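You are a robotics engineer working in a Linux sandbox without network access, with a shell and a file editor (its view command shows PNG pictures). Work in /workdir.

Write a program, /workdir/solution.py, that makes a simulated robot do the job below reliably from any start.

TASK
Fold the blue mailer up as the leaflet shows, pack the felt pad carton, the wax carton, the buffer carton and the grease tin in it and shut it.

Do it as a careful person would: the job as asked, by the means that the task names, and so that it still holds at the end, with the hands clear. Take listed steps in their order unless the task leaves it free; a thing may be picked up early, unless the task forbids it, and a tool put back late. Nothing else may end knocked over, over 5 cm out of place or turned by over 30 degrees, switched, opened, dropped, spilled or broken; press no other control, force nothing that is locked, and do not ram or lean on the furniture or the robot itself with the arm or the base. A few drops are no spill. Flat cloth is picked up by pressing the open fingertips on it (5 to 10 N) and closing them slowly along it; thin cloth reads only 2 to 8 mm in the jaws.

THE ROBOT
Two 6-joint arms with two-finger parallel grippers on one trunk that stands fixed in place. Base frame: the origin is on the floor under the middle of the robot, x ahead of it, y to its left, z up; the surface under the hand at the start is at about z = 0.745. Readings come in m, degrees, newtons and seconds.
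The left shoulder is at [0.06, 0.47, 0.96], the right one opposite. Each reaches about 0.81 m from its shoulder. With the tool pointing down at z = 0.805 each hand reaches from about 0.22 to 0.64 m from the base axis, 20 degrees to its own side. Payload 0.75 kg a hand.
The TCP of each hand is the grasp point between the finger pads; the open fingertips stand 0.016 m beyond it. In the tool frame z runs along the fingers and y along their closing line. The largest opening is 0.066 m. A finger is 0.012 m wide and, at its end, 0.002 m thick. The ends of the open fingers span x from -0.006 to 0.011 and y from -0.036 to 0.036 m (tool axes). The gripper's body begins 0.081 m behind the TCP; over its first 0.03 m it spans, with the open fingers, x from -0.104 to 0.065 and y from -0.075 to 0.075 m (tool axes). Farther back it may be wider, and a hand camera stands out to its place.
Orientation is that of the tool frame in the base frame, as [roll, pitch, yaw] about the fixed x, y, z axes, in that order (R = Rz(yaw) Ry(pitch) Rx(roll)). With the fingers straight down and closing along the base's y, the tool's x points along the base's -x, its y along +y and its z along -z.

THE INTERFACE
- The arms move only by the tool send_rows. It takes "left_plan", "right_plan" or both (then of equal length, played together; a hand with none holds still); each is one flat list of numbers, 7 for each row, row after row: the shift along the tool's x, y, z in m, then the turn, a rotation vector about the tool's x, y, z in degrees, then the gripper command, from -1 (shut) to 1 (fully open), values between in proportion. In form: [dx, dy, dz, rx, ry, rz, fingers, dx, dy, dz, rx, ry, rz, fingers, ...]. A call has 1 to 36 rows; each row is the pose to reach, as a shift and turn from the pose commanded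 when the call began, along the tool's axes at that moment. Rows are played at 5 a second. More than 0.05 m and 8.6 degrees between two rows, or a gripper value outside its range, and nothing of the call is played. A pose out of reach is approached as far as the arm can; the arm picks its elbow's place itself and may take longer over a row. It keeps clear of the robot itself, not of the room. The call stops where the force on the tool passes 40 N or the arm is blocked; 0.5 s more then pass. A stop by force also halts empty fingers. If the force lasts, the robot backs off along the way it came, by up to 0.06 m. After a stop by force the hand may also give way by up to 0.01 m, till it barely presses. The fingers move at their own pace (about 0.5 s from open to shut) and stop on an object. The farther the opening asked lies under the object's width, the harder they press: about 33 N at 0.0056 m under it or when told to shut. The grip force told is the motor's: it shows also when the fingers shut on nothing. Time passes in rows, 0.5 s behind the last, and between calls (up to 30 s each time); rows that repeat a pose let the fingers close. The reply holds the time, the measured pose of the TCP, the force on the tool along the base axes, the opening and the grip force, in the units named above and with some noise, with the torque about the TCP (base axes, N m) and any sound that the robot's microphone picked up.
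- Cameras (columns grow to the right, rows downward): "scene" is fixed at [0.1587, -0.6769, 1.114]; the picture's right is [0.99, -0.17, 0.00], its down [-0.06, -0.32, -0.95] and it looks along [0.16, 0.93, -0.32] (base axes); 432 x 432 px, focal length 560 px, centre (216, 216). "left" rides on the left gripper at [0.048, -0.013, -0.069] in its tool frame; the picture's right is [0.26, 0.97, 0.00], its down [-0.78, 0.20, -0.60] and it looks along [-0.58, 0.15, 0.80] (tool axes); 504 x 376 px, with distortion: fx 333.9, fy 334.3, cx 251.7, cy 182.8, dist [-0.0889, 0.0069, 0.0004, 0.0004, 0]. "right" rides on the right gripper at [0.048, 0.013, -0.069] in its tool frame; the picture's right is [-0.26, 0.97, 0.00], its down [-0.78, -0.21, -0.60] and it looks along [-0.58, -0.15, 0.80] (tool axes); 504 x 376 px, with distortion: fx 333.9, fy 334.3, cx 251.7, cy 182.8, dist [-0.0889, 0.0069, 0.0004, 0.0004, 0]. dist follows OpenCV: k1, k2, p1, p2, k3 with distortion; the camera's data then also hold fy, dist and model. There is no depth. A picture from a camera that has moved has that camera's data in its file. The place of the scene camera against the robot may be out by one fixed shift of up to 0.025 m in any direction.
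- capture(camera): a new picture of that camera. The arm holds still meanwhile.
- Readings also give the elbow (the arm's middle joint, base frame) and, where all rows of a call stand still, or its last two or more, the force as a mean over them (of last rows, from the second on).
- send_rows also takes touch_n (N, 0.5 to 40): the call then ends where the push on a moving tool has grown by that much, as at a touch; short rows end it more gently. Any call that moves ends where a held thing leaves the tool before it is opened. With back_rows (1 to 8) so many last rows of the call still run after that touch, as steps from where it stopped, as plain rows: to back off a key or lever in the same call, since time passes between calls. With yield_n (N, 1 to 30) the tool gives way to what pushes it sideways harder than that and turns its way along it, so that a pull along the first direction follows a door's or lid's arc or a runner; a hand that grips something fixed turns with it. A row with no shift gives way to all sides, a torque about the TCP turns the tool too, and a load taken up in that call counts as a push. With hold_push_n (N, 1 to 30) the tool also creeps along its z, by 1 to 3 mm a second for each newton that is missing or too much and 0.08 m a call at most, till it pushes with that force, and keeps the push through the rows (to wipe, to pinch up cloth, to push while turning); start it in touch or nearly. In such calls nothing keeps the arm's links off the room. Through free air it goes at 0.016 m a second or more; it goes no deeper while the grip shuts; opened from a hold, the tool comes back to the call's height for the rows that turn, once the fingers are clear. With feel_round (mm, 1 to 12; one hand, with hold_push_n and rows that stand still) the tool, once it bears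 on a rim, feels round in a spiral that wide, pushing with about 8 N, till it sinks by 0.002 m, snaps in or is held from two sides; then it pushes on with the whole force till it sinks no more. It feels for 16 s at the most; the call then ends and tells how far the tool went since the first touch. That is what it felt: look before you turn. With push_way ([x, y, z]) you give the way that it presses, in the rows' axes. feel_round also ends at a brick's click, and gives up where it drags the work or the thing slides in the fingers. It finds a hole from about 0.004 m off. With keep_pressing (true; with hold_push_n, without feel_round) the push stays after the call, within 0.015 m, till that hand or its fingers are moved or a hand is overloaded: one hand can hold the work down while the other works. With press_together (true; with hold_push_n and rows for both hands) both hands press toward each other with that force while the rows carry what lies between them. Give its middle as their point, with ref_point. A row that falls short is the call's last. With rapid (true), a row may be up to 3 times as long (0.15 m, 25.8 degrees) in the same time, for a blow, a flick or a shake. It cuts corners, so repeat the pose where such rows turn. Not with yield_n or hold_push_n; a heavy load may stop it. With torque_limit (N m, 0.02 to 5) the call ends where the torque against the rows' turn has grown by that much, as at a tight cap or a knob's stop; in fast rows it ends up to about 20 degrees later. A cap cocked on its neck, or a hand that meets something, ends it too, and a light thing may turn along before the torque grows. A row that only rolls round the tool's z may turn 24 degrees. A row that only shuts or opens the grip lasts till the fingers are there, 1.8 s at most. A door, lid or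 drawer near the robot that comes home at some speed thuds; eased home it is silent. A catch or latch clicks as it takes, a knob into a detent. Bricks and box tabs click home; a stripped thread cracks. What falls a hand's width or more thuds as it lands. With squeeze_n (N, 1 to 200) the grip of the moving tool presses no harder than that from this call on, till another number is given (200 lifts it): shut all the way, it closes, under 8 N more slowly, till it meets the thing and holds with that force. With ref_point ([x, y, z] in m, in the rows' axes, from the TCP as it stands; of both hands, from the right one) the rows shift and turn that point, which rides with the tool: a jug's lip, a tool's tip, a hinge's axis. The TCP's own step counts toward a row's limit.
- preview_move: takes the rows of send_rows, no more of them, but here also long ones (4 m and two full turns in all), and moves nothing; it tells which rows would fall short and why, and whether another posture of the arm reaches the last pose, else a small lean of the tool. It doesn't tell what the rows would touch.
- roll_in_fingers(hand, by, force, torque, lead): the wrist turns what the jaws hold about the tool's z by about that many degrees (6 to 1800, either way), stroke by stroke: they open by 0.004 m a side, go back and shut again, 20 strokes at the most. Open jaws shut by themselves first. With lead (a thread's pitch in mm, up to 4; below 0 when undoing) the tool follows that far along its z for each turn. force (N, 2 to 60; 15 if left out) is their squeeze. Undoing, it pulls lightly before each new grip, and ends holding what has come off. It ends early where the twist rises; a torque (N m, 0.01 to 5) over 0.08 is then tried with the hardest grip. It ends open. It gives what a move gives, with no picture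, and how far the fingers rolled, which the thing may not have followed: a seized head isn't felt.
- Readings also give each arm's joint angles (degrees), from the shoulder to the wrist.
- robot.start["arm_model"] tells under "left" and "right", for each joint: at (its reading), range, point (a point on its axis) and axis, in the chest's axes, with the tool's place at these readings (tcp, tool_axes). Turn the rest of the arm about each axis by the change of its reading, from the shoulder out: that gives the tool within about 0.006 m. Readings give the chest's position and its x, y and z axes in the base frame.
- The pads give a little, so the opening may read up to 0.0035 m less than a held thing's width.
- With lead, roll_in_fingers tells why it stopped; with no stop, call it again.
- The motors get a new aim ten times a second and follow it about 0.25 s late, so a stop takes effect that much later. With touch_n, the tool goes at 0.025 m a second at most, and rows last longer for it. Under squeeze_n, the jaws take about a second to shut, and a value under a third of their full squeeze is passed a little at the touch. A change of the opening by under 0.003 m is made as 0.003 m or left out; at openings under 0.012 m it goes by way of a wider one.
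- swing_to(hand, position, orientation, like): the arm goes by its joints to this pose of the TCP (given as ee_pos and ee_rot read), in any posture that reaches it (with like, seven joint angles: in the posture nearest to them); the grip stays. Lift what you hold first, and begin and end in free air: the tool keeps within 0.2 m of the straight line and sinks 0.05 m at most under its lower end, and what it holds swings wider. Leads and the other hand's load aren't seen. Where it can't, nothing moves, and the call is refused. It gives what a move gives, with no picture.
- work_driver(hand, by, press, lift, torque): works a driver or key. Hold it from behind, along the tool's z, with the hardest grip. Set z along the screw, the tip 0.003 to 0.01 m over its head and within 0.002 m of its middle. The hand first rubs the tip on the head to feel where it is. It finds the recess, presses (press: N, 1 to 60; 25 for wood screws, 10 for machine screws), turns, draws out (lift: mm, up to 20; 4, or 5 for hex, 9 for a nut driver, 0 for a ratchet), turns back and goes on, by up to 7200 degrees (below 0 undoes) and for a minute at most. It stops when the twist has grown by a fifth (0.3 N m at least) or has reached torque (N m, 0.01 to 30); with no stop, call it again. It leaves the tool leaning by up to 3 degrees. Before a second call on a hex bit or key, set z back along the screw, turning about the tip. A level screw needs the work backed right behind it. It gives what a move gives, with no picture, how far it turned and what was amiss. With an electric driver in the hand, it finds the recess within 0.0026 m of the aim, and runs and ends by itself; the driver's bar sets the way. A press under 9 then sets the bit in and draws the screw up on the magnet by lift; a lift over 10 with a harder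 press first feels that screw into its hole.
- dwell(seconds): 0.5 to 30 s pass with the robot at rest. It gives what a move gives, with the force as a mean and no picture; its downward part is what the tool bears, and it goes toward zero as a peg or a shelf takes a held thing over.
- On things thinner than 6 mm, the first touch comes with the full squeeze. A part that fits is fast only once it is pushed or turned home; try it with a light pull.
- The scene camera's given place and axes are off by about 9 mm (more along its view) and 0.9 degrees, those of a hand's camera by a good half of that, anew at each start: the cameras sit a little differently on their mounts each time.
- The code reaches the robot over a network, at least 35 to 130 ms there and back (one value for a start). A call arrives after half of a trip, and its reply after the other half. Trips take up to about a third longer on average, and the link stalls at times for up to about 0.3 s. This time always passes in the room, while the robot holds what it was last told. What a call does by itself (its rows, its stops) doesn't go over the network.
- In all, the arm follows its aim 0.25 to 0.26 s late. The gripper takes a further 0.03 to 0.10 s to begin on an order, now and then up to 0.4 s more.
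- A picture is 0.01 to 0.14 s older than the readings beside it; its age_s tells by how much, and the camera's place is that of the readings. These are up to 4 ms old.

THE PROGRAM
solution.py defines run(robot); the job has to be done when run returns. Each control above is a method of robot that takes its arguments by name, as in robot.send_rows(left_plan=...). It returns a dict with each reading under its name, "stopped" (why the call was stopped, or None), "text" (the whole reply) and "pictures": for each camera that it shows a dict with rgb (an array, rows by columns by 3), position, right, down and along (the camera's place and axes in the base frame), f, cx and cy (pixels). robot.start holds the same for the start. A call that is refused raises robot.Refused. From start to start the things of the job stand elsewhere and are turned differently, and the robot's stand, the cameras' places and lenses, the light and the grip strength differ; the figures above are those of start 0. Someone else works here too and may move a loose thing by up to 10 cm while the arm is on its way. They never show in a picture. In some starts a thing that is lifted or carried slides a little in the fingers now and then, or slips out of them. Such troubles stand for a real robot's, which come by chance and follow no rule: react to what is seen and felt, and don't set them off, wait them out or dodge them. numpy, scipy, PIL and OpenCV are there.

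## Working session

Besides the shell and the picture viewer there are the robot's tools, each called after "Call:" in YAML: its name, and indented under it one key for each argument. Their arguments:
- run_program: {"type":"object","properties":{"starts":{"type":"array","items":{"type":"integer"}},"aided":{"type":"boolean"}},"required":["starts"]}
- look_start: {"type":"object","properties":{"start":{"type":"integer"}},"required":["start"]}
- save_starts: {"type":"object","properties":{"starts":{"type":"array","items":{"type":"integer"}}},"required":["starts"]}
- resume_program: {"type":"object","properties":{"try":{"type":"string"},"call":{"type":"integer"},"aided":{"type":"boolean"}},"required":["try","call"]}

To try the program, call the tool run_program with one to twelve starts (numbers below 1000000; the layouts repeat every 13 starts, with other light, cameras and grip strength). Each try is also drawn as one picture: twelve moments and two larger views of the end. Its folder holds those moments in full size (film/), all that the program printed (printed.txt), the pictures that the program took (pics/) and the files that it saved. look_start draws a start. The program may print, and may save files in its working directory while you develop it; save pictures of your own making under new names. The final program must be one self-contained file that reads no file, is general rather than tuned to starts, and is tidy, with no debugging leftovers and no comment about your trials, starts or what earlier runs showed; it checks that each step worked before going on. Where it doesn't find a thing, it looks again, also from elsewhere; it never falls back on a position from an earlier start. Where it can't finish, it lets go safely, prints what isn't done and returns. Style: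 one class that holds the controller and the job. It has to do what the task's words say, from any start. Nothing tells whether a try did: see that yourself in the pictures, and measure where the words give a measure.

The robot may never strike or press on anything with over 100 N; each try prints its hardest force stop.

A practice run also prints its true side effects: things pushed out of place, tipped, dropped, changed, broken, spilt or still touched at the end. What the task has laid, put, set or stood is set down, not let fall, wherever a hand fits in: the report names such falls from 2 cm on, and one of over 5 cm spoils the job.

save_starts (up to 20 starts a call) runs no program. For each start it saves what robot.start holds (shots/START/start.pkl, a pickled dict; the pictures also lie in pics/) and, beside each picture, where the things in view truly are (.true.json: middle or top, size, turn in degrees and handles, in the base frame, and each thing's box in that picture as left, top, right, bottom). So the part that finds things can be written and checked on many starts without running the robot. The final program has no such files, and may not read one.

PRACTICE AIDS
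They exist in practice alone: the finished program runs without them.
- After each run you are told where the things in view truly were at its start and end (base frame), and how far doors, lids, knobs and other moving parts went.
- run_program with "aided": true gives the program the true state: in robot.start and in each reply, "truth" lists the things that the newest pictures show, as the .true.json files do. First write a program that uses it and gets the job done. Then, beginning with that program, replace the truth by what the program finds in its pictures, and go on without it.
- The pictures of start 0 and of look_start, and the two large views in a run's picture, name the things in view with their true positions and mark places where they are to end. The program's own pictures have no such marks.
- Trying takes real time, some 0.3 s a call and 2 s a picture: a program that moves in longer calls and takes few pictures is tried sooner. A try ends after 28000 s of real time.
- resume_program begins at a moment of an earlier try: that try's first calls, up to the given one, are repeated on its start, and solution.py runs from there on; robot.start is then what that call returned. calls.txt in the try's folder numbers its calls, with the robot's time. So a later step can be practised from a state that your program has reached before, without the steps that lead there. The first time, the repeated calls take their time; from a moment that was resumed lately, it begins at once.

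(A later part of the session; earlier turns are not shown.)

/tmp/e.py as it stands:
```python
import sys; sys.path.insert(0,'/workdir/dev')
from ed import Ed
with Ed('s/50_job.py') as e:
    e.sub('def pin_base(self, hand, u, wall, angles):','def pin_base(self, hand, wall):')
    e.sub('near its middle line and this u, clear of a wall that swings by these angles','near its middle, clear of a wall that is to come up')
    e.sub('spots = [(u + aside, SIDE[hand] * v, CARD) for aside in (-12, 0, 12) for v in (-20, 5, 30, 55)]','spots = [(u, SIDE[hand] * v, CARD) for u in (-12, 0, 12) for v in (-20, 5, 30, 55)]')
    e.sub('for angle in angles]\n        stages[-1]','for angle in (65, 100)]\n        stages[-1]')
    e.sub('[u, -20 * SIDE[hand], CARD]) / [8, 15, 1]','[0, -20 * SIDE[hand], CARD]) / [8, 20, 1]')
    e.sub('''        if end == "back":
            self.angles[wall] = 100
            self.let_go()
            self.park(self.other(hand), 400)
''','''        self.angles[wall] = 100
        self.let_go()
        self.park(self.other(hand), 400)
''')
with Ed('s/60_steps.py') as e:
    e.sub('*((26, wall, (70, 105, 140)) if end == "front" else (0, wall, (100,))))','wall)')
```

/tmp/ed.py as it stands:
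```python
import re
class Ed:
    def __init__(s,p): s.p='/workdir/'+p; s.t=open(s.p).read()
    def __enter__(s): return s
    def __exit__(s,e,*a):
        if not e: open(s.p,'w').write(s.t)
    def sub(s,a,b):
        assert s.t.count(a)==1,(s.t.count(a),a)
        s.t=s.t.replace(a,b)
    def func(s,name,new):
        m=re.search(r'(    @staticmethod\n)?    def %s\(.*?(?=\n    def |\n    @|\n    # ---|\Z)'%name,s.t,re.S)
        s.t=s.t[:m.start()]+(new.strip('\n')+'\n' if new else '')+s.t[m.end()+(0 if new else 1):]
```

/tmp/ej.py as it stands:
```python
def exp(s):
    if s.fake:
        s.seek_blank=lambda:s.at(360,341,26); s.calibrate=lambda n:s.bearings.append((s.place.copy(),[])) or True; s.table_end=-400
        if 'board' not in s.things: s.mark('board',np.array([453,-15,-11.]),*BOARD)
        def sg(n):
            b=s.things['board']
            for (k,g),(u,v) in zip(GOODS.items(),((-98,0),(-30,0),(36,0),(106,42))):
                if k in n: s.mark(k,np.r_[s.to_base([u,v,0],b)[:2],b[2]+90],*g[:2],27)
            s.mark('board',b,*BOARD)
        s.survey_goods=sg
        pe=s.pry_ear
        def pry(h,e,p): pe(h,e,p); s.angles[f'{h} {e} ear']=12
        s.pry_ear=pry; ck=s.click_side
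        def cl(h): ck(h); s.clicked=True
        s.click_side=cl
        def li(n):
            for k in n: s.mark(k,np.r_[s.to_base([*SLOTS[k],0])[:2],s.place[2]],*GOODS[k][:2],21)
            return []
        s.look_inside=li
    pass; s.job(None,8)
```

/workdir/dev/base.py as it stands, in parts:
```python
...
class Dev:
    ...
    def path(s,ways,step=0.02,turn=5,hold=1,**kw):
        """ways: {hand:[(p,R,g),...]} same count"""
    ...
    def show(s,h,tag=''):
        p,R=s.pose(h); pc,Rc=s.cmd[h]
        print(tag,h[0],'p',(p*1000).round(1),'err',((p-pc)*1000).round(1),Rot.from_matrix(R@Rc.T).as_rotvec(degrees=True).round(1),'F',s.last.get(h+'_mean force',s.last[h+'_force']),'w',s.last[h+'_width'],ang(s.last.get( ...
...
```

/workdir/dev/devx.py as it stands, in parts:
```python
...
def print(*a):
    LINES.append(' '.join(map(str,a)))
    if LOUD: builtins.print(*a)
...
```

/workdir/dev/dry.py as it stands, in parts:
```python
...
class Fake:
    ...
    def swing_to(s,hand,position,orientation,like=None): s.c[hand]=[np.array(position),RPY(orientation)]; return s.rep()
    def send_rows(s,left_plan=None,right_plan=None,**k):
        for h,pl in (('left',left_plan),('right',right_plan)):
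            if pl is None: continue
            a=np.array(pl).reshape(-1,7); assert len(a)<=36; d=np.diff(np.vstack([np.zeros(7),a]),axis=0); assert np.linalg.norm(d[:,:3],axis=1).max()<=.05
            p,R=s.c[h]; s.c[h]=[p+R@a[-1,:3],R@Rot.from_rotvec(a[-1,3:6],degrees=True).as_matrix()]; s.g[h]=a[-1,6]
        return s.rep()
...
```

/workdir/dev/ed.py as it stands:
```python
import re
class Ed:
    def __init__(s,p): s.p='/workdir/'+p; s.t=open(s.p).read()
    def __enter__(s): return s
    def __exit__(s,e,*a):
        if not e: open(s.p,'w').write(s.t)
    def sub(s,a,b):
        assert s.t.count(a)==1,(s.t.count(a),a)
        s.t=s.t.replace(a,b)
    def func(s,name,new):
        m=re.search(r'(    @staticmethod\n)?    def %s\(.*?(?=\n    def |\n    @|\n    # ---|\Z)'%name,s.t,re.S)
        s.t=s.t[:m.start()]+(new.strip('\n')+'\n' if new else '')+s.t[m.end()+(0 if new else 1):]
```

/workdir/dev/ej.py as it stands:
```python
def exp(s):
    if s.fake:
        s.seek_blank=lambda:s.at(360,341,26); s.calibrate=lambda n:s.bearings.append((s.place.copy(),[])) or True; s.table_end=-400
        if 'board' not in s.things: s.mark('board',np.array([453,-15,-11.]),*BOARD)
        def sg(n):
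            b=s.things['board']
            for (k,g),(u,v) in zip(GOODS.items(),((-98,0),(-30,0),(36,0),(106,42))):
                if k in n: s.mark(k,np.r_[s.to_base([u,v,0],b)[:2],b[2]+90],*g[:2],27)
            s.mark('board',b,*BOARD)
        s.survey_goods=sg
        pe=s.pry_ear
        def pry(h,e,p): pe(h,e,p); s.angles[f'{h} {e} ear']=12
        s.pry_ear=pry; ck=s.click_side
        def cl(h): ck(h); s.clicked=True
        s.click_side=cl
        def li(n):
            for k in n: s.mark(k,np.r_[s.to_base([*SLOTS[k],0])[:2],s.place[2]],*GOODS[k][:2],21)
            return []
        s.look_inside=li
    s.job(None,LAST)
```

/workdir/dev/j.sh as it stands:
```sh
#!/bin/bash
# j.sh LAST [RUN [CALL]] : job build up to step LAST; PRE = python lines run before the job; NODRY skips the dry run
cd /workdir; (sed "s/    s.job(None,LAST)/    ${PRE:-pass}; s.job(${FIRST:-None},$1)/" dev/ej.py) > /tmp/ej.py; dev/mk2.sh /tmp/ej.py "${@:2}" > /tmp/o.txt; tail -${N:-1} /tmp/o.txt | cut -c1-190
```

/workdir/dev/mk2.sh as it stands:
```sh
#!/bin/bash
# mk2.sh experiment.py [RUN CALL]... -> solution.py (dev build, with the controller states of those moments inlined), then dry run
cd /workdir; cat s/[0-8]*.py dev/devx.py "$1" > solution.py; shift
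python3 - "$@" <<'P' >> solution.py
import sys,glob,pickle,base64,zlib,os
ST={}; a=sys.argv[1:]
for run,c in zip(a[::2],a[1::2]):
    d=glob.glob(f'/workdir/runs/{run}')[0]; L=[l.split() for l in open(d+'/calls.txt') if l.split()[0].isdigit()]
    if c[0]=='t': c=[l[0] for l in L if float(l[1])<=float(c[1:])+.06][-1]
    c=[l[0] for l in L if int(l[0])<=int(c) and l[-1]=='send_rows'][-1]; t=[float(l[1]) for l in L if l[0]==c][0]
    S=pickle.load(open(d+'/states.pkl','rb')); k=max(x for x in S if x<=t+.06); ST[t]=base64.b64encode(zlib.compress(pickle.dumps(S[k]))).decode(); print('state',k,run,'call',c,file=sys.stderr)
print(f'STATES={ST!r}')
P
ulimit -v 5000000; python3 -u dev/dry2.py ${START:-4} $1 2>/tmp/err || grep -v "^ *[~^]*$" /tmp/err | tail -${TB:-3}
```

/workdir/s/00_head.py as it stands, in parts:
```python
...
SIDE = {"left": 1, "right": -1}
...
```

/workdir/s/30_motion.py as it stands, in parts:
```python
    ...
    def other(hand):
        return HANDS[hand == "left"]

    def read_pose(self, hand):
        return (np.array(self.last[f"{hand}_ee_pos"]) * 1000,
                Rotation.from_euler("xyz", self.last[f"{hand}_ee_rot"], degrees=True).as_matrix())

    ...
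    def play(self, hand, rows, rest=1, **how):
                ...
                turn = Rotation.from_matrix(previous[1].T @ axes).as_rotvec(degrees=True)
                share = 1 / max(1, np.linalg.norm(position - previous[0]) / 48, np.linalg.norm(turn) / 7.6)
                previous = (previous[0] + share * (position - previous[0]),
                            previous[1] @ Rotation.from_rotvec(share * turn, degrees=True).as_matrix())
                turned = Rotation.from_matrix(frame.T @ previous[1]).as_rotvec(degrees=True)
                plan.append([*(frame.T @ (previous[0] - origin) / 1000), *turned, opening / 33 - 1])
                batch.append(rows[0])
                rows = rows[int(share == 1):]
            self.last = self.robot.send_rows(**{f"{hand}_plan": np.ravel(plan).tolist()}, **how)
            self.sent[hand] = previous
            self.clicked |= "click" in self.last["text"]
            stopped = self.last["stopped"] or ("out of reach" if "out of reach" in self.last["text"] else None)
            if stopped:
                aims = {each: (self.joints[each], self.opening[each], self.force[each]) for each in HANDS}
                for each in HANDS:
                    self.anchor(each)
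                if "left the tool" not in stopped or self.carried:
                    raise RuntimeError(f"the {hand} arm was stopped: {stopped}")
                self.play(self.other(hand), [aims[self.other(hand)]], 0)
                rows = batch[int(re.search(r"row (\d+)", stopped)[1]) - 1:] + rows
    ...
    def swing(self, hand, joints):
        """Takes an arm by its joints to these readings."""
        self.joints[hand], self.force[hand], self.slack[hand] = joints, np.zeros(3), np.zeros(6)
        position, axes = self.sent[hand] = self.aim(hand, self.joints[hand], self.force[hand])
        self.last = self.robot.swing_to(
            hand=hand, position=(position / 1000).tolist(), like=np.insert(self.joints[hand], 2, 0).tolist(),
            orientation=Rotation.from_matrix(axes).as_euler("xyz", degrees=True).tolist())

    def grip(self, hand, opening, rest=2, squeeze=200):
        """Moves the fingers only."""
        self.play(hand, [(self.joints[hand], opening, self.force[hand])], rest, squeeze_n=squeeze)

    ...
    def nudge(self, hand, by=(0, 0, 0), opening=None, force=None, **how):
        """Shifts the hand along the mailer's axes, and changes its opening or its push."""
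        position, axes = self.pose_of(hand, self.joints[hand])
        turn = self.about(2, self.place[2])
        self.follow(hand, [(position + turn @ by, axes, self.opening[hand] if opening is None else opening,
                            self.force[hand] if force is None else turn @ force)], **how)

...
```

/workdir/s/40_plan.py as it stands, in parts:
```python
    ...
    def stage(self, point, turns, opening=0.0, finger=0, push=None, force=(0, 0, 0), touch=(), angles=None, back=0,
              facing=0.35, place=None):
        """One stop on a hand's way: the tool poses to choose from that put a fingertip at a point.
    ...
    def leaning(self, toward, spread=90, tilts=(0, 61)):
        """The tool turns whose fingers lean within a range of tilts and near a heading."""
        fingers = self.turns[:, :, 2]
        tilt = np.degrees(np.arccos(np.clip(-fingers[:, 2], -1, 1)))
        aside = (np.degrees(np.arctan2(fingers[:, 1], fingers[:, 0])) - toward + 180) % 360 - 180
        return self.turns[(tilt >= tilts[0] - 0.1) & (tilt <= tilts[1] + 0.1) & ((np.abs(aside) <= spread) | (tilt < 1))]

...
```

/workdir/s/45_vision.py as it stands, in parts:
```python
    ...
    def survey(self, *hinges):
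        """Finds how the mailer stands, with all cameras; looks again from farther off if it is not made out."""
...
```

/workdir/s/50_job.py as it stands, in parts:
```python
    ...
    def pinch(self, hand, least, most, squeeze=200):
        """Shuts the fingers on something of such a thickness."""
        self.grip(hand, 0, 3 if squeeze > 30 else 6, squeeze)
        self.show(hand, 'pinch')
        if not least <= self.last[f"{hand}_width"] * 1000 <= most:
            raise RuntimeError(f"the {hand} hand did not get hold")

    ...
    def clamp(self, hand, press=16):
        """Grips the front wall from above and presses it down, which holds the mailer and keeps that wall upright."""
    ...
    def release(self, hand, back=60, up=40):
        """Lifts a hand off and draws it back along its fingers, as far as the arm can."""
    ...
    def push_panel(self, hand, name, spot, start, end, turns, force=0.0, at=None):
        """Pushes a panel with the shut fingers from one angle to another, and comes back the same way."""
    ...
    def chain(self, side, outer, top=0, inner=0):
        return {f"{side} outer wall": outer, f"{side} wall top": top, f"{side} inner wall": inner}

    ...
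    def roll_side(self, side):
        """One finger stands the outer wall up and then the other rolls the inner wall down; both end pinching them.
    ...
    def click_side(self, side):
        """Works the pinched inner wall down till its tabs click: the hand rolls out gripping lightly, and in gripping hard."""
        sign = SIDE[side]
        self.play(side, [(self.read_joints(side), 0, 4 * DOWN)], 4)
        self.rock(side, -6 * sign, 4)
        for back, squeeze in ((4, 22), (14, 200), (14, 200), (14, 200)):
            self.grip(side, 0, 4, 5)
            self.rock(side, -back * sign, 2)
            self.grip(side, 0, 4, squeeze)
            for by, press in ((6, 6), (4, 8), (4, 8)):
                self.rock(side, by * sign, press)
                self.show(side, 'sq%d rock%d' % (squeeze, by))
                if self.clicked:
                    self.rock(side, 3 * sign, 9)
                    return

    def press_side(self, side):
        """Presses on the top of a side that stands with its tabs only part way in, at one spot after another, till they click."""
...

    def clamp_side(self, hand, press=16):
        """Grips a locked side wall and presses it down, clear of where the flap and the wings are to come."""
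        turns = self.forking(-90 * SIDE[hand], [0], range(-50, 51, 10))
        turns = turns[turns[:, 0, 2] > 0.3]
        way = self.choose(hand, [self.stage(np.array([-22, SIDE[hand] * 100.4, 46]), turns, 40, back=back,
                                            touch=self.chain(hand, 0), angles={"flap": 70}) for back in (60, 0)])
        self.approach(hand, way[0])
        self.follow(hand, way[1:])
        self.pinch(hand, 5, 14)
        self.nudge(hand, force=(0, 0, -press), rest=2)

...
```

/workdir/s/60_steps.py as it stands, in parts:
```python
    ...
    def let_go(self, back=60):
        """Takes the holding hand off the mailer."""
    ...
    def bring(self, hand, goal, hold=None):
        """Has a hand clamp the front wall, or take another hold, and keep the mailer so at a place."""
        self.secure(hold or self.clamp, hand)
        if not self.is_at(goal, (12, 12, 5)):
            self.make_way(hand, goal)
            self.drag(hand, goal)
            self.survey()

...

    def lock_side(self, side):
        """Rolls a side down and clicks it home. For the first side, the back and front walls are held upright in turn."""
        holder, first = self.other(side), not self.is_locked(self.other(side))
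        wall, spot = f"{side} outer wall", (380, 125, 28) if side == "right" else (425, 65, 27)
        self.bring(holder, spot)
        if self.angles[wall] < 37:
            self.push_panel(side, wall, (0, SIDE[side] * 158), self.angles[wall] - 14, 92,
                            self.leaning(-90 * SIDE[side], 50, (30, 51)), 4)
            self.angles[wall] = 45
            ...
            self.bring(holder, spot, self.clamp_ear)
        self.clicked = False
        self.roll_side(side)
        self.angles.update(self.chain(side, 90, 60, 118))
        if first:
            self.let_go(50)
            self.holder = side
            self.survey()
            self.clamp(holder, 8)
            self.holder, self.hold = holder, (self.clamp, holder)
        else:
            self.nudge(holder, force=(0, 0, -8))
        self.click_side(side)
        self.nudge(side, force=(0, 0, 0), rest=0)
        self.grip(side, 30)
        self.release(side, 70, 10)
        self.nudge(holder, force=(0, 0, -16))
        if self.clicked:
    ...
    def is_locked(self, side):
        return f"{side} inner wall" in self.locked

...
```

```bash
cd /workdir; python3 - <<'P'
import sys; sys.path.insert(0,'dev')
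from ed import Ed
with Ed('s/50_job.py') as e:
    e.sub('''    def clamp_side(self, hand, press=16):
        """Grips a locked side wall and presses it down, clear of where the flap and the wings are to come."""''','''    def clamp_side(self, hand, press=16, height=46):
        """Grips a side that stands and presses it down, clear of where the flap and the wings are to come."""''')
    e.sub('''self.stage(np.array([-22, SIDE[hand] * 100.4, 46]), turns, 40, back=back,
                                            touch=self.chain(hand, 0), angles={"flap": 70}) for back in (60, 0)])''','''self.stage(np.array([-22, SIDE[hand] * 100.4, height]), turns, 40, back=back,
                                            touch=self.chain(hand, 0), angles={"flap": 70}) for back in (106 - height, 0)])''')
P
cat > dev/e73.py <<'P'
def exp(s):
    side,holder='right','left'; s.clicked=False
    s.angles.update(s.chain(side,90,75,105)); s.show(side,'start')
    s.clamp_side(side,4,20); s.nudge(holder,force=(0,0,-8)); s.show(side,'clamped'); print('clicked',s.clicked)
    s.click_side(side); print('clicked',s.clicked)
    s.nudge(side,force=(0,0,0),rest=0); s.grip(side,30); s.show(side,'open'); s.release(side,70,10); s.nudge(holder,force=(0,0,-16))
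    s.survey('back wall',*s.chain(side,0)); s.show(side,'left')
P
awk '$2>876 && $2<890' runs/127_start52/calls.txt; START=0 dev/mk2.sh dev/e73.py 127_start52 t885.9 | tail -8
```

```text
455 877.1 s send_rows
456 878.3 s send_rows
457 879.5 s send_rows
458 880.2 s send_rows
459 881.6 s send_rows
460 883.0 s send_rows
461 884.0 s send_rows
462 886.4 s send_rows
463 886.5 s capture
464 886.6 s capture
465 887.9 s send_rows
466 889.4 s send_rows
clamp_sid r q5 52 cost 27 gap 28 -2 | -0/20/0 -0/20/0 fw:f -0 rfe:f 21
clicked False
clicked False
park r q5 65 cost 0 gap 40 | 34/22/-78
DONE @1360
DONE @1360
dry ok: robot 55 s, cpu 0.6 s, max rotvec step 7.6state 884.0 127_start52 call 461
```

```bash
cd /workdir; python3 - <<'P'
import sys; sys.path.insert(0,'dev')
from ed import Ed
with Ed('s/50_job.py') as e:
    e.sub('''def clamp_side(self, hand, press=16, height=46):''','''def clamp_side(self, hand, press=16, u=-22, height=46):''')
    e.sub('''np.array([-22, SIDE[hand] * 100.4, height])''','''np.array([u, SIDE[hand] * 100.4, height])''')
P
sed -i 's/clamp_side(side,4,20)/clamp_side(side,4,-10,20)/' dev/e73.py; START=0 dev/mk2.sh dev/e73.py 127_start52 t886.4 | tail -8
```

```text
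clamp_sid r q5 54 cost 10 gap 24 5 | -0/20/0 -0/20/0 fw:f 7 rbe:f 14
clicked False
clicked False
park r q5 65 cost 0 gap 40 | 33/22/-78
DONE @1360
DONE @1360
dry ok: robot 54 s, cpu 0.5 s, max rotvec step 7.6state 886.4 127_start52 call 462
```

Call:
resume_program:
  try: "127_start52"
  call: 462
  aided: true

```text
start 52: the program ran to its end; ended at 927 s after 27 calls; force stops 0; side effects: spares kit was pushed out of place; spares box front is still touched; picture: runs/129_start52/film.png
truly, at the start (base frame, m): blue mailer middle [0.284, 0.305, 0.746], turned -96.0 degrees; felt pad carton middle [0.331, -0.221, 0.763], turned 160.0 degrees; blue mailer inside top [0.288, 0.305, 0.748], turned -96.0 degrees; wax carton middle [0.354, -0.157, 0.763], turned 160.0 degrees; buffer carton middle [0.377, -0.095, 0.763], turned 160.0 degrees; grease tin middle [0.361, -0.015, 0.763], turned 160.0 degrees; spares board middle [0.364, -0.129, 0.749], turned 160.0 degrees; blue mailer back wall middle [0.377, 0.295, 0.746], turned to -0.0 degrees (shut 90.0, open 0.0); blue mailer lid middle [0.469, 0.285, 0.746], turned to -0.0 degrees (shut 90.0, open 0.0); blue mailer left back ear middle [0.39, 0.422, 0.746], turned to 0.0 degrees (shut 90.0, open 0.0); blue mailer left lid wing middle [0.482, 0.4, 0.746], turned to 0.0 degrees (shut 90.0, open 0.0); blue mailer right inner wall middle [0.261, 0.099, 0.746], turned to 0.0 degrees (shut 90.0, open 0.0); blue mailer left outer wall middle [0.299, 0.44, 0.746], turned to 0.0 degrees (shut 90.0, open 0.0); blue mailer right back ear middle [0.362, 0.168, 0.746], turned to 0.0 degrees (shut 90.0, open 0.0); blue mailer right lid wing middle [0.457, 0.169, 0.746], turned to 0.0 degrees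 (shut 90.0, open 0.0); blue mailer tuck flap middle [0.557, 0.275, 0.746], turned to -0.0 degrees (shut 90.0, open 0.0)
truly, at the end (base frame, m): blue mailer middle [0.372, 0.135, 0.747], turned -60.0 degrees; felt pad carton middle [0.33, -0.348, 0.763], turned 157.0 degrees; blue mailer inside top [0.375, 0.137, 0.748], turned -60.0 degrees; wax carton middle [0.357, -0.285, 0.763], turned 157.0 degrees; buffer carton middle [0.382, -0.225, 0.763], turned 158.0 degrees; grease tin middle [0.37, -0.142, 0.763], turned 157.0 degrees; blue mailer front wall middle [0.318, 0.104, 0.779], turned to 89.5 degrees (shut 90.0, open 0.0); blue mailer left front ear middle [0.29, 0.207, 0.778], turned to 83.5 degrees (shut 90.0, open 0.0); blue mailer left back ear middle [0.349, 0.248, 0.779], turned to 70.8 degrees (shut 90.0, open 0.0); blue mailer left outer wall middle [0.303, 0.252, 0.747], turned to 0.4 degrees (shut 90.0, open 0.0); blue mailer back wall middle [0.426, 0.167, 0.779], turned to 87.5 degrees (shut 90.0, open 0.0); blue mailer lid middle [0.431, 0.17, 0.871], turned to -1.2 degrees (shut 90.0, open 0.0); blue mailer left wall top middle [0.285, 0.283, 0.747], turned to 0.0 degrees (shut 90.0, open 0.0); blue mailer right inner wall middle [0.42, 0.052, 0.781], turned to 100.3 degrees (shut 90.0, open 0.0); blue mailer right wall top middle [0.422, 0.049, 0.812], turned to 79.0 degrees (shut 90.0, open 0.0); blue mailer left lid wing middle [0.372, 0.27, 0.872], turned to 1.1 degrees (shut 90.0, open 0.0)
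truly, parts that move: blue mailer back wall turns from 90 (shut) to 0 (open) degrees: -0 at the start, -0 to 90.9 on the way, 87.5 at the end; blue mailer lid turns from 90 (shut) to 0 (open) degrees: -0 at the start, -1.4 to -0 on the way, -1.2 at the end; blue mailer left back ear turns from 90 (shut) to 0 (open) degrees: 0 at the start, 0 to 71 on the way, 70.8 at the end; blue mailer left lid wing turns from 90 (shut) to 0 (open) degrees: 0 at the start, 0 to 1.1 on the way, 1.1 at the end; blue mailer right inner wall turns from 90 (shut) to 0 (open) degrees: 0 at the start, 0 to 121.1 on the way, 100.3 at the end; blue mailer left outer wall turns from 90 (shut) to 0 (open) degrees: 0 at the start, 0 to 1.4 on the way, 0.4 at the end; blue mailer right back ear turns from 90 (shut) to 0 (open) degrees: 0 at the start, 0 to 90 on the way, 89.5 at the end; blue mailer right lid wing turns from 90 (shut) to 0 (open) degrees: 0 at the start, 0 to 5.8 on the way, 5.8 at the end
DONE @927
```

```bash
cd /workdir; cat runs/129_start52/trace.txt | cut -c1-200
```

```text
@886.4 start r -115,-118,254 e 1,6,-4 F 13,7,3 w65.9  M372,136,30 fw=89 lfe=84 lbe=71 bw=89 lid=-1 rfe=90 riw=102 rwt=77
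clamp_sid r q5 54 cost 10 gap 24 5 | -0/20/0 -0/20/0 fw:f 7 rbe:f 14
@897.6 pinch r -10,-98,21 e 0,3,1 F -14,-6,3 w8.2  M372,137,30 row=90 rbe=90 rw=6
@899.8 clamped r -10,-98,21 e 0,3,1 F -13,-6,5 w8.2  M372,137,31
clicked False
@908.6 sq22 rock6 r -10,-98,20 e -0,-0,-1 F -10,-6,8 w8.8  M372,136,30 riw=105 rwt=75
@909.8 sq22 rock4 r -10,-98,20 e -1,-1,-1 F -9,-6,9 w8.4 
@911.0 sq22 rock4 r -10,-99,20 e -0,-1,-1 F -9,-6,9 w8.8  riw=104 rwt=76
@917.1 sq200 rock6 r -11,-99,17 e -2,-1,-3 F -10,-6,6 w8.6  M372,135,30 riw=102 rwt=79
@918.4 sq200 rock4 r -11,-99,17 e -2,-1,-4 F -9,-6,8 w8.2  riw=100 rwt=80 heard: click, click
clicked True
@921.5 open r -12,-96,18 e -2,2,-3 F -5,-3,-0 w30.4  bw=87
@927 obs0 0.09 374,132,30 e2,-3,-0 bw=87 row=90? rwt=72(79) riw=107(100)
@927.0 left r -17,-202,224 e 2,3,-5 F 12,3,0 w65.9  M372,135,30 lw=1
DONE @927
```

```bash
cd /workdir; cat > dev/e74.py <<'P'
def exp(s):
    side,holder='right','left'; s.clicked=False
    s.angles.update(s.chain(side,90,75,105)); s.show(side,'start')
    s.press_side(side); print('clicked',s.clicked); s.show(side,'end')
P
START=0 dev/mk2.sh dev/e74.py 127_start52 t886.4 | tail -3
```

```text
DONE @1360
DONE @1360
dry ok: robot 31 s, cpu 0.5 s, max rotvec step 7.6state 886.4 127_start52 call 462
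```

Call:
resume_program:
  try: "127_start52"
  call: 462
  aided: true

```text
start 52: the program ran to its end; ended at 900 s after 9 calls; force stops 0; side effects: spares kit was pushed out of place; spares box front is still touched; picture: runs/130_start52/film.png
truly, at the start (base frame, m): blue mailer middle [0.284, 0.305, 0.746], turned -96.0 degrees; felt pad carton middle [0.331, -0.221, 0.763], turned 160.0 degrees; blue mailer inside top [0.288, 0.305, 0.748], turned -96.0 degrees; wax carton middle [0.354, -0.157, 0.763], turned 160.0 degrees; buffer carton middle [0.377, -0.095, 0.763], turned 160.0 degrees; grease tin middle [0.361, -0.015, 0.763], turned 160.0 degrees; spares board middle [0.364, -0.129, 0.749], turned 160.0 degrees; blue mailer back wall middle [0.377, 0.295, 0.746], turned to -0.0 degrees (shut 90.0, open 0.0); blue mailer lid middle [0.469, 0.285, 0.746], turned to -0.0 degrees (shut 90.0, open 0.0); blue mailer left back ear middle [0.39, 0.422, 0.746], turned to 0.0 degrees (shut 90.0, open 0.0); blue mailer left lid wing middle [0.482, 0.4, 0.746], turned to 0.0 degrees (shut 90.0, open 0.0); blue mailer right inner wall middle [0.261, 0.099, 0.746], turned to 0.0 degrees (shut 90.0, open 0.0); blue mailer left outer wall middle [0.299, 0.44, 0.746], turned to 0.0 degrees (shut 90.0, open 0.0); blue mailer right back ear middle [0.362, 0.168, 0.746], turned to 0.0 degrees (shut 90.0, open 0.0); blue mailer right lid wing middle [0.457, 0.169, 0.746], turned to 0.0 degrees (shut 90.0, open 0.0); blue mailer tuck flap middle [0.557, 0.275, 0.746], turned to -0.0 degrees (shut 90.0, open 0.0)
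truly, at the end (base frame, m): blue mailer middle [0.372, 0.136, 0.747], turned -60.0 degrees; felt pad carton middle [0.33, -0.348, 0.763], turned 157.0 degrees; blue mailer inside top [0.376, 0.138, 0.748], turned -60.0 degrees; wax carton middle [0.357, -0.285, 0.763], turned 157.0 degrees; buffer carton middle [0.382, -0.225, 0.763], turned 158.0 degrees; blue mailer right wall top middle [0.423, 0.049, 0.812], turned to 80.4 degrees (shut 90.0, open 0.0); blue mailer front wall middle [0.319, 0.105, 0.779], turned to 89.3 degrees (shut 90.0, open 0.0); blue mailer right inner wall middle [0.421, 0.053, 0.781], turned to 98.9 degrees (shut 90.0, open 0.0); blue mailer right outer wall middle [0.424, 0.047, 0.779], turned to 89.6 degrees (shut 90.0, open 0.0); blue mailer right front ear middle [0.393, 0.032, 0.778], turned to 89.5 degrees (shut 90.0, open 0.0); blue mailer right lid wing middle [0.487, 0.069, 0.872], turned to 5.8 degrees (shut 90.0, open 0.0); blue mailer left back ear middle [0.349, 0.249, 0.779], turned to 70.8 degrees (shut 90.0, open 0.0); blue mailer left outer wall middle [0.304, 0.254, 0.747], turned to 0.5 degrees (shut 90.0, open 0.0); blue mailer lid middle [0.431, 0.17, 0.871], turned to -1.2 degrees (shut 90.0, open 0.0); blue mailer back wall middle [0.426, 0.168, 0.779], turned to 87.5 degrees (shut 90.0, open 0.0); blue mailer left wall top middle [0.286, 0.285, 0.747], turned to 0.0 degrees (shut 90.0, open 0.0)
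truly, parts that move: blue mailer back wall turns from 90 (shut) to 0 (open) degrees: -0 at the start, -0 to 89 on the way, 87.5 at the end; blue mailer lid turns from 90 (shut) to 0 (open) degrees: -0 at the start, -1.2 to -0 on the way, -1.2 at the end; blue mailer left back ear turns from 90 (shut) to 0 (open) degrees: 0 at the start, 0 to 70.8 on the way, 70.8 at the end; blue mailer left lid wing turns from 90 (shut) to 0 (open) degrees: 0 at the start, 0 to 1.1 on the way, 1.1 at the end; blue mailer right inner wall turns from 90 (shut) to 0 (open) degrees: 0 at the start, 0 to 102.2 on the way, 98.9 at the end; blue mailer left outer wall turns from 90 (shut) to 0 (open) degrees: 0 at the start, 0 to 0.5 on the way, 0.5 at the end; blue mailer right back ear turns from 90 (shut) to 0 (open) degrees: 0 at the start, 0 to 0 on the way, 0 at the end; blue mailer right lid wing turns from 90 (shut) to 0 (open) degrees: 0 at the start, 0 to 5.8 on the way, 5.8 at the end
DONE @900
```

```bash
cd /workdir; cat runs/130_start52/trace.txt | cut -c1-200
```

```text
@886.4 start r -115,-118,254 e 1,6,-4 F 13,7,3 w65.9  M372,136,30 fw=89 lbe=71 bw=89 lid=-1 rfe=90 riw=102 rwt=77 lw=1
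@896.9 pressed r -4,-100,68 e -3,-1,-2 F 3,1,19 w0.0  M372,136,30 rwt=80 riw=99 row=90 rw=6 bw=86 heard: click, click
@898.1 pressed r -4,-101,68 e -3,-2,-2 F -5,-2,23 w0.0  bw=88
clicked True
@899.5 end r -1,-99,90 e -1,0,-10 F 0,-1,-5 w0.0  M372,136,30
DONE @900
```

```bash
cd /workdir; python3 - <<'P'
import sys; sys.path.insert(0,'dev')
from ed import Ed
with Ed('s/60_steps.py') as e:
    e.func('lock_side','''    def turn_side_in(self, side, spot):
        """Rolls a side down into a pinch. For the first side, the back and front walls are held upright in turn."""
        holder, wall = self.other(side), f"{side} outer wall"
        first = not self.is_locked(holder)
        if self.angles[wall] < 37:
            self.push_panel(side, wall, (0, SIDE[side] * 158), self.angles[wall] - 14, 92,
                            self.leaning(-90 * SIDE[side], 50, (30, 51)), 4)
            self.angles[wall] = 45
            self.survey(*self.chain(side, 0))
        if first:
            self.bring(holder, spot, self.clamp_ear)
        self.roll_side(side)
        self.angles.update(self.chain(side, 90, 60, 118))
        if first:
            self.let_go(50)
            self.holder = side
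            self.survey()
            self.clamp(holder)
            self.holder, self.hold = holder, (self.clamp, holder)

    def lock_side(self, side):
        """Works a side home till it clicks. One that was left standing short of that is pressed, or else gripped anew."""
        holder, spot = self.other(side), (380, 125, 28) if side == "right" else (425, 65, 27)
        self.bring(holder, spot)
        standing = self.angles[f"{side} outer wall"] > 80
        if standing and not self.clicked:
            self.angles.update(self.chain(side, 90, 75, 105))
            self.press_side(side)
        if not self.clicked:
            if standing:
                self.clamp_side(side, 4, -10, 20)
            else:
                self.turn_side_in(side, spot)
            self.nudge(holder, force=(0, 0, -8))
            self.click_side(side)
            self.nudge(side, force=(0, 0, 0), rest=0)
            self.grip(side, 30)
            self.release(side, 70, 10)
            self.nudge(holder, force=(0, 0, -16))
        if self.clicked:
            locked = {**self.chain(side, 89.5, 81, 99), f"{side} front ear": 89.5, f"{side} back ear": 89.5}
            self.angles.update({**locked, "back wall": 88, "front wall": 88})
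            self.locked.update(locked)
            self.clicked = False
        else:
            self.angles.update(self.chain(side, 45, 60, 55))
''')
    e.sub("            self.clamp(holder)\n            self.holder, self.hold = holder, (self.clamp, holder)","            self.clamp(holder, 8)\n            self.holder, self.hold = holder, (self.clamp, holder)")
with Ed('s/50_job.py') as e:
    e.sub("for back, squeeze in ((4, 22), (14, 200), (14, 200), (14, 200)):","for back, squeeze in [(4, 22)] + [(14, 200)] * 5:")
with Ed('s/30_motion.py') as e:
    e.sub('''            self.last = self.robot.send_rows(**{f"{hand}_plan": np.ravel(plan).tolist()}, **how)
            self.sent[hand] = previous
            self.clicked |= "click" in self.last["text"]
''','''            self.heed(self.robot.send_rows(**{f"{hand}_plan": np.ravel(plan).tolist()}, **how))
            self.sent[hand] = previous
''')
    e.sub('''        self.last = self.robot.swing_to(
            hand=hand, position=(position / 1000).tolist(), like=np.insert(self.joints[hand], 2, 0).tolist(),
            orientation=Rotation.from_matrix(axes).as_euler("xyz", degrees=True).tolist())
''','''        self.heed(self.robot.swing_to(
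            hand=hand, position=(position / 1000).tolist(), like=np.insert(self.joints[hand], 2, 0).tolist(),
            orientation=Rotation.from_matrix(axes).as_euler("xyz", degrees=True).tolist()))
''')
    e.sub('''    def read_pose(self, hand):''','''    def heed(self, reply):
        """Keeps the robot's reply to a move, and notes a click that was heard."""
        self.last = reply
        self.clicked |= "click" in reply["text"]

    def read_pose(self, hand):''')
P
grep -n "def turn_side_in" -A50 s/60_steps.py | head -60; sed -i "s/'obstacles')/'obstacles','clicked')/" dev/devx.py; START=6 N=3 dev/j.sh 21; grep -n -i "cost" /tmp/o.txt | grep -i "roll\|clamp_s" | cut -c1-200
```

```text
167:    def turn_side_in(self, side, spot):
168-        """Rolls a side down into a pinch. For the first side, the back and front walls are held upright in turn."""
169-        holder, wall = self.other(side), f"{side} outer wall"
170-        first = not self.is_locked(holder)
171-        if self.angles[wall] < 37:
172-            self.push_panel(side, wall, (0, SIDE[side] * 158), self.angles[wall] - 14, 92,
173-                            self.leaning(-90 * SIDE[side], 50, (30, 51)), 4)
174-            self.angles[wall] = 45
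175-            self.survey(*self.chain(side, 0))
176-        if first:
177-            self.bring(holder, spot, self.clamp_ear)
178-        self.roll_side(side)
179-        self.angles.update(self.chain(side, 90, 60, 118))
180-        if first:
181-            self.let_go(50)
182-            self.holder = side
183-            self.survey()
184-            self.clamp(holder, 8)
185-            self.holder, self.hold = holder, (self.clamp, holder)
186-
187-    def lock_side(self, side):
188-        """Works a side home till it clicks. One that was left standing short of that is pressed, or else gripped anew."""
189-        holder, spot = self.other(side), (380, 125, 28) if side == "right" else (425, 65, 27)
190-        self.bring(holder, spot)
191-        standing = self.angles[f"{side} outer wall"] > 80
192-        if standing and not self.clicked:
193-            self.angles.update(self.chain(side, 90, 75, 105))
194-            self.press_side(side)
195-        if not self.clicked:
196-            if standing:
197-                self.clamp_side(side, 4, -10, 20)
198-            else:
199-                self.turn_side_in(side, spot)
200-            self.nudge(holder, force=(0, 0, -8))
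201-            self.click_side(side)
202-            self.nudge(side, force=(0, 0, 0), rest=0)
203-            self.grip(side, 30)
204-            self.release(side, 70, 10)
205-            self.nudge(holder, force=(0, 0, -16))
206-        if self.clicked:
207-            locked = {**self.chain(side, 89.5, 81, 99), f"{side} front ear": 89.5, f"{side} back ear": 89.5}
208-            self.angles.update({**locked, "back wall": 88, "front wall": 88})
209-            self.locked.update(locked)
210-            self.clicked = False
211-        else:
212-            self.angles.update(self.chain(side, 45, 60, 55))
213-
214-    def is_locked(self, side):
215-        return f"{side} inner wall" in self.locked
216-
217-    def is_packed(self, name):
DONE @0
DONE @0
dry ok: robot 1116 s, cpu 28.5 s, max rotvec step 7.9
73:roll_side r q5 50 cost 53 gap 20 18 24 33 37 29 28 18 13 14 11 7 5 | 66/57/103 66/57/103 52/34/123 -11/20/-168 fw:f 6 lid:b[-126    4  -82] 14
91:roll_side l q5 -53 cost 109 gap 18 21 28 21 23 25 24 22 15 7 7 7 5 | -66/57/-103 -55/60/-109 -39/40/-133 11/20/168 fw:f 6 lw:b[-121   10  -90] 9
118:clamp_sid l q5 35 cost 3 gap 26 15 | 0/20/-0 0/20/-0
130:clamp_sid r q5 72 cost 9 gap 26 7 | -0/30/0 -0/30/0 fw:f 9 rw:b[ 80  13 -53] 15
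```

```bash
cd /workdir; sed -e 's/    s.job(None,LAST)/    s.job(None,7); s.angles.update(s.chain("right",95,104,57)); print("##R"); s.lock_side("right"); s.job(9,10); s.angles.update(s.chain("left",95,104,57)); print("##L"); s.lock_side("left"); print(s.locked.keys())/' dev/ej.py > /tmp/e.py; START=6 dev/mk2.sh /tmp/e.py > /tmp/o.txt; grep -A7 "##" /tmp/o.txt | cut -c1-200; tail -4 /tmp/o.txt | cut -c1-300
```

```text
##R
park r q5 66 cost 0 gap 40 | 62/30/-105
press_sid r q5 52 cost 1 gap 34 22 16 16 22 34 | 27/22/-116 27/22/-116 27/22/-116 27/22/-116
press_sid r q5 62 cost 2 gap 32 19 12 12 19 32 | -19/31/-73 -19/31/-73 -19/31/-73 -19/31/-73
press_sid r q5 68 cost 2 gap 31 15 10 10 15 31 | -27/22/-64 -27/22/-64 -27/22/-64 -27/22/-64
clamp_sid r q5 54 cost 5 gap 28 8 | -0/20/0 -0/20/0 fw:f 9 rfe:f 15
== 9 left side raised @0
park l q5 29 cost 1 gap 22 | -87/58/-16
--
##L
press_sid l q5 45 cost 1 gap 34 22 18 18 22 34 | -19/31/-73 -19/31/-73 -19/31/-73 -19/31/-73
press_sid l q5 43 cost 2 gap 21 18 11 11 18 21 | -19/31/-73 -19/31/-73 -19/31/-73 -19/31/-73
press_sid l q5 72 cost 3 gap 28 18 11 11 18 28 | 45/14/45 45/14/45 45/14/45 45/14/45
clamp_sid l q5 58 cost 5 gap 23 8 | 0/20/-0 0/20/-0 fw:f 9 lbe:f 15

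    try: exp(s); print('DONE @%.0f'%s.last['time_s'])
         ~~~^^^
--
    s.job(None,7); s.angles.update(s.chain("right",95,104,57)); print("##R"); s.lock_side("right"); s.job(9,10); s.angles.update(s.chain("left",95,104,57)); print("##L"); s.lock_side("left"); print(s.
                                                                                                                                                                                                      ^^
AttributeError: 'set' object has no attribute 'keys'


    try: exp(s); print('DONE @%.0f'%s.last['time_s'])
         ~~~^^^
  File "/
--
    s.job(None,7); s.angles.update(s.chain("right",95,104,57)); print("##R"); s.lock_side("right"); s.job(9,10); s.angles.update(s.chain("left",95,104,57)); print("##L"); s.lock_side("left"); print(s.
AttributeError: 'set' object has no attribute 'keys'
  File "/
  File "/workdir/solution.py", line 1941, in exp
    s.job(None,7); s.angles.update(s.chain("right",95,104,57)); print("##R"); s.lock_side("right"); s.job(9,10); s.angles.update(s.chain("left",95,104,57)); print("##L"); s.lock_side("left"); print(s.locked.keys())
AttributeError: 'set' object has no attribute 'keys'
```

```bash
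cd /workdir; START=6 N=2 dev/j.sh 21
```

```text
DONE @0
dry ok: robot 1116 s, cpu 28.9 s, max rotvec step 7.9
```

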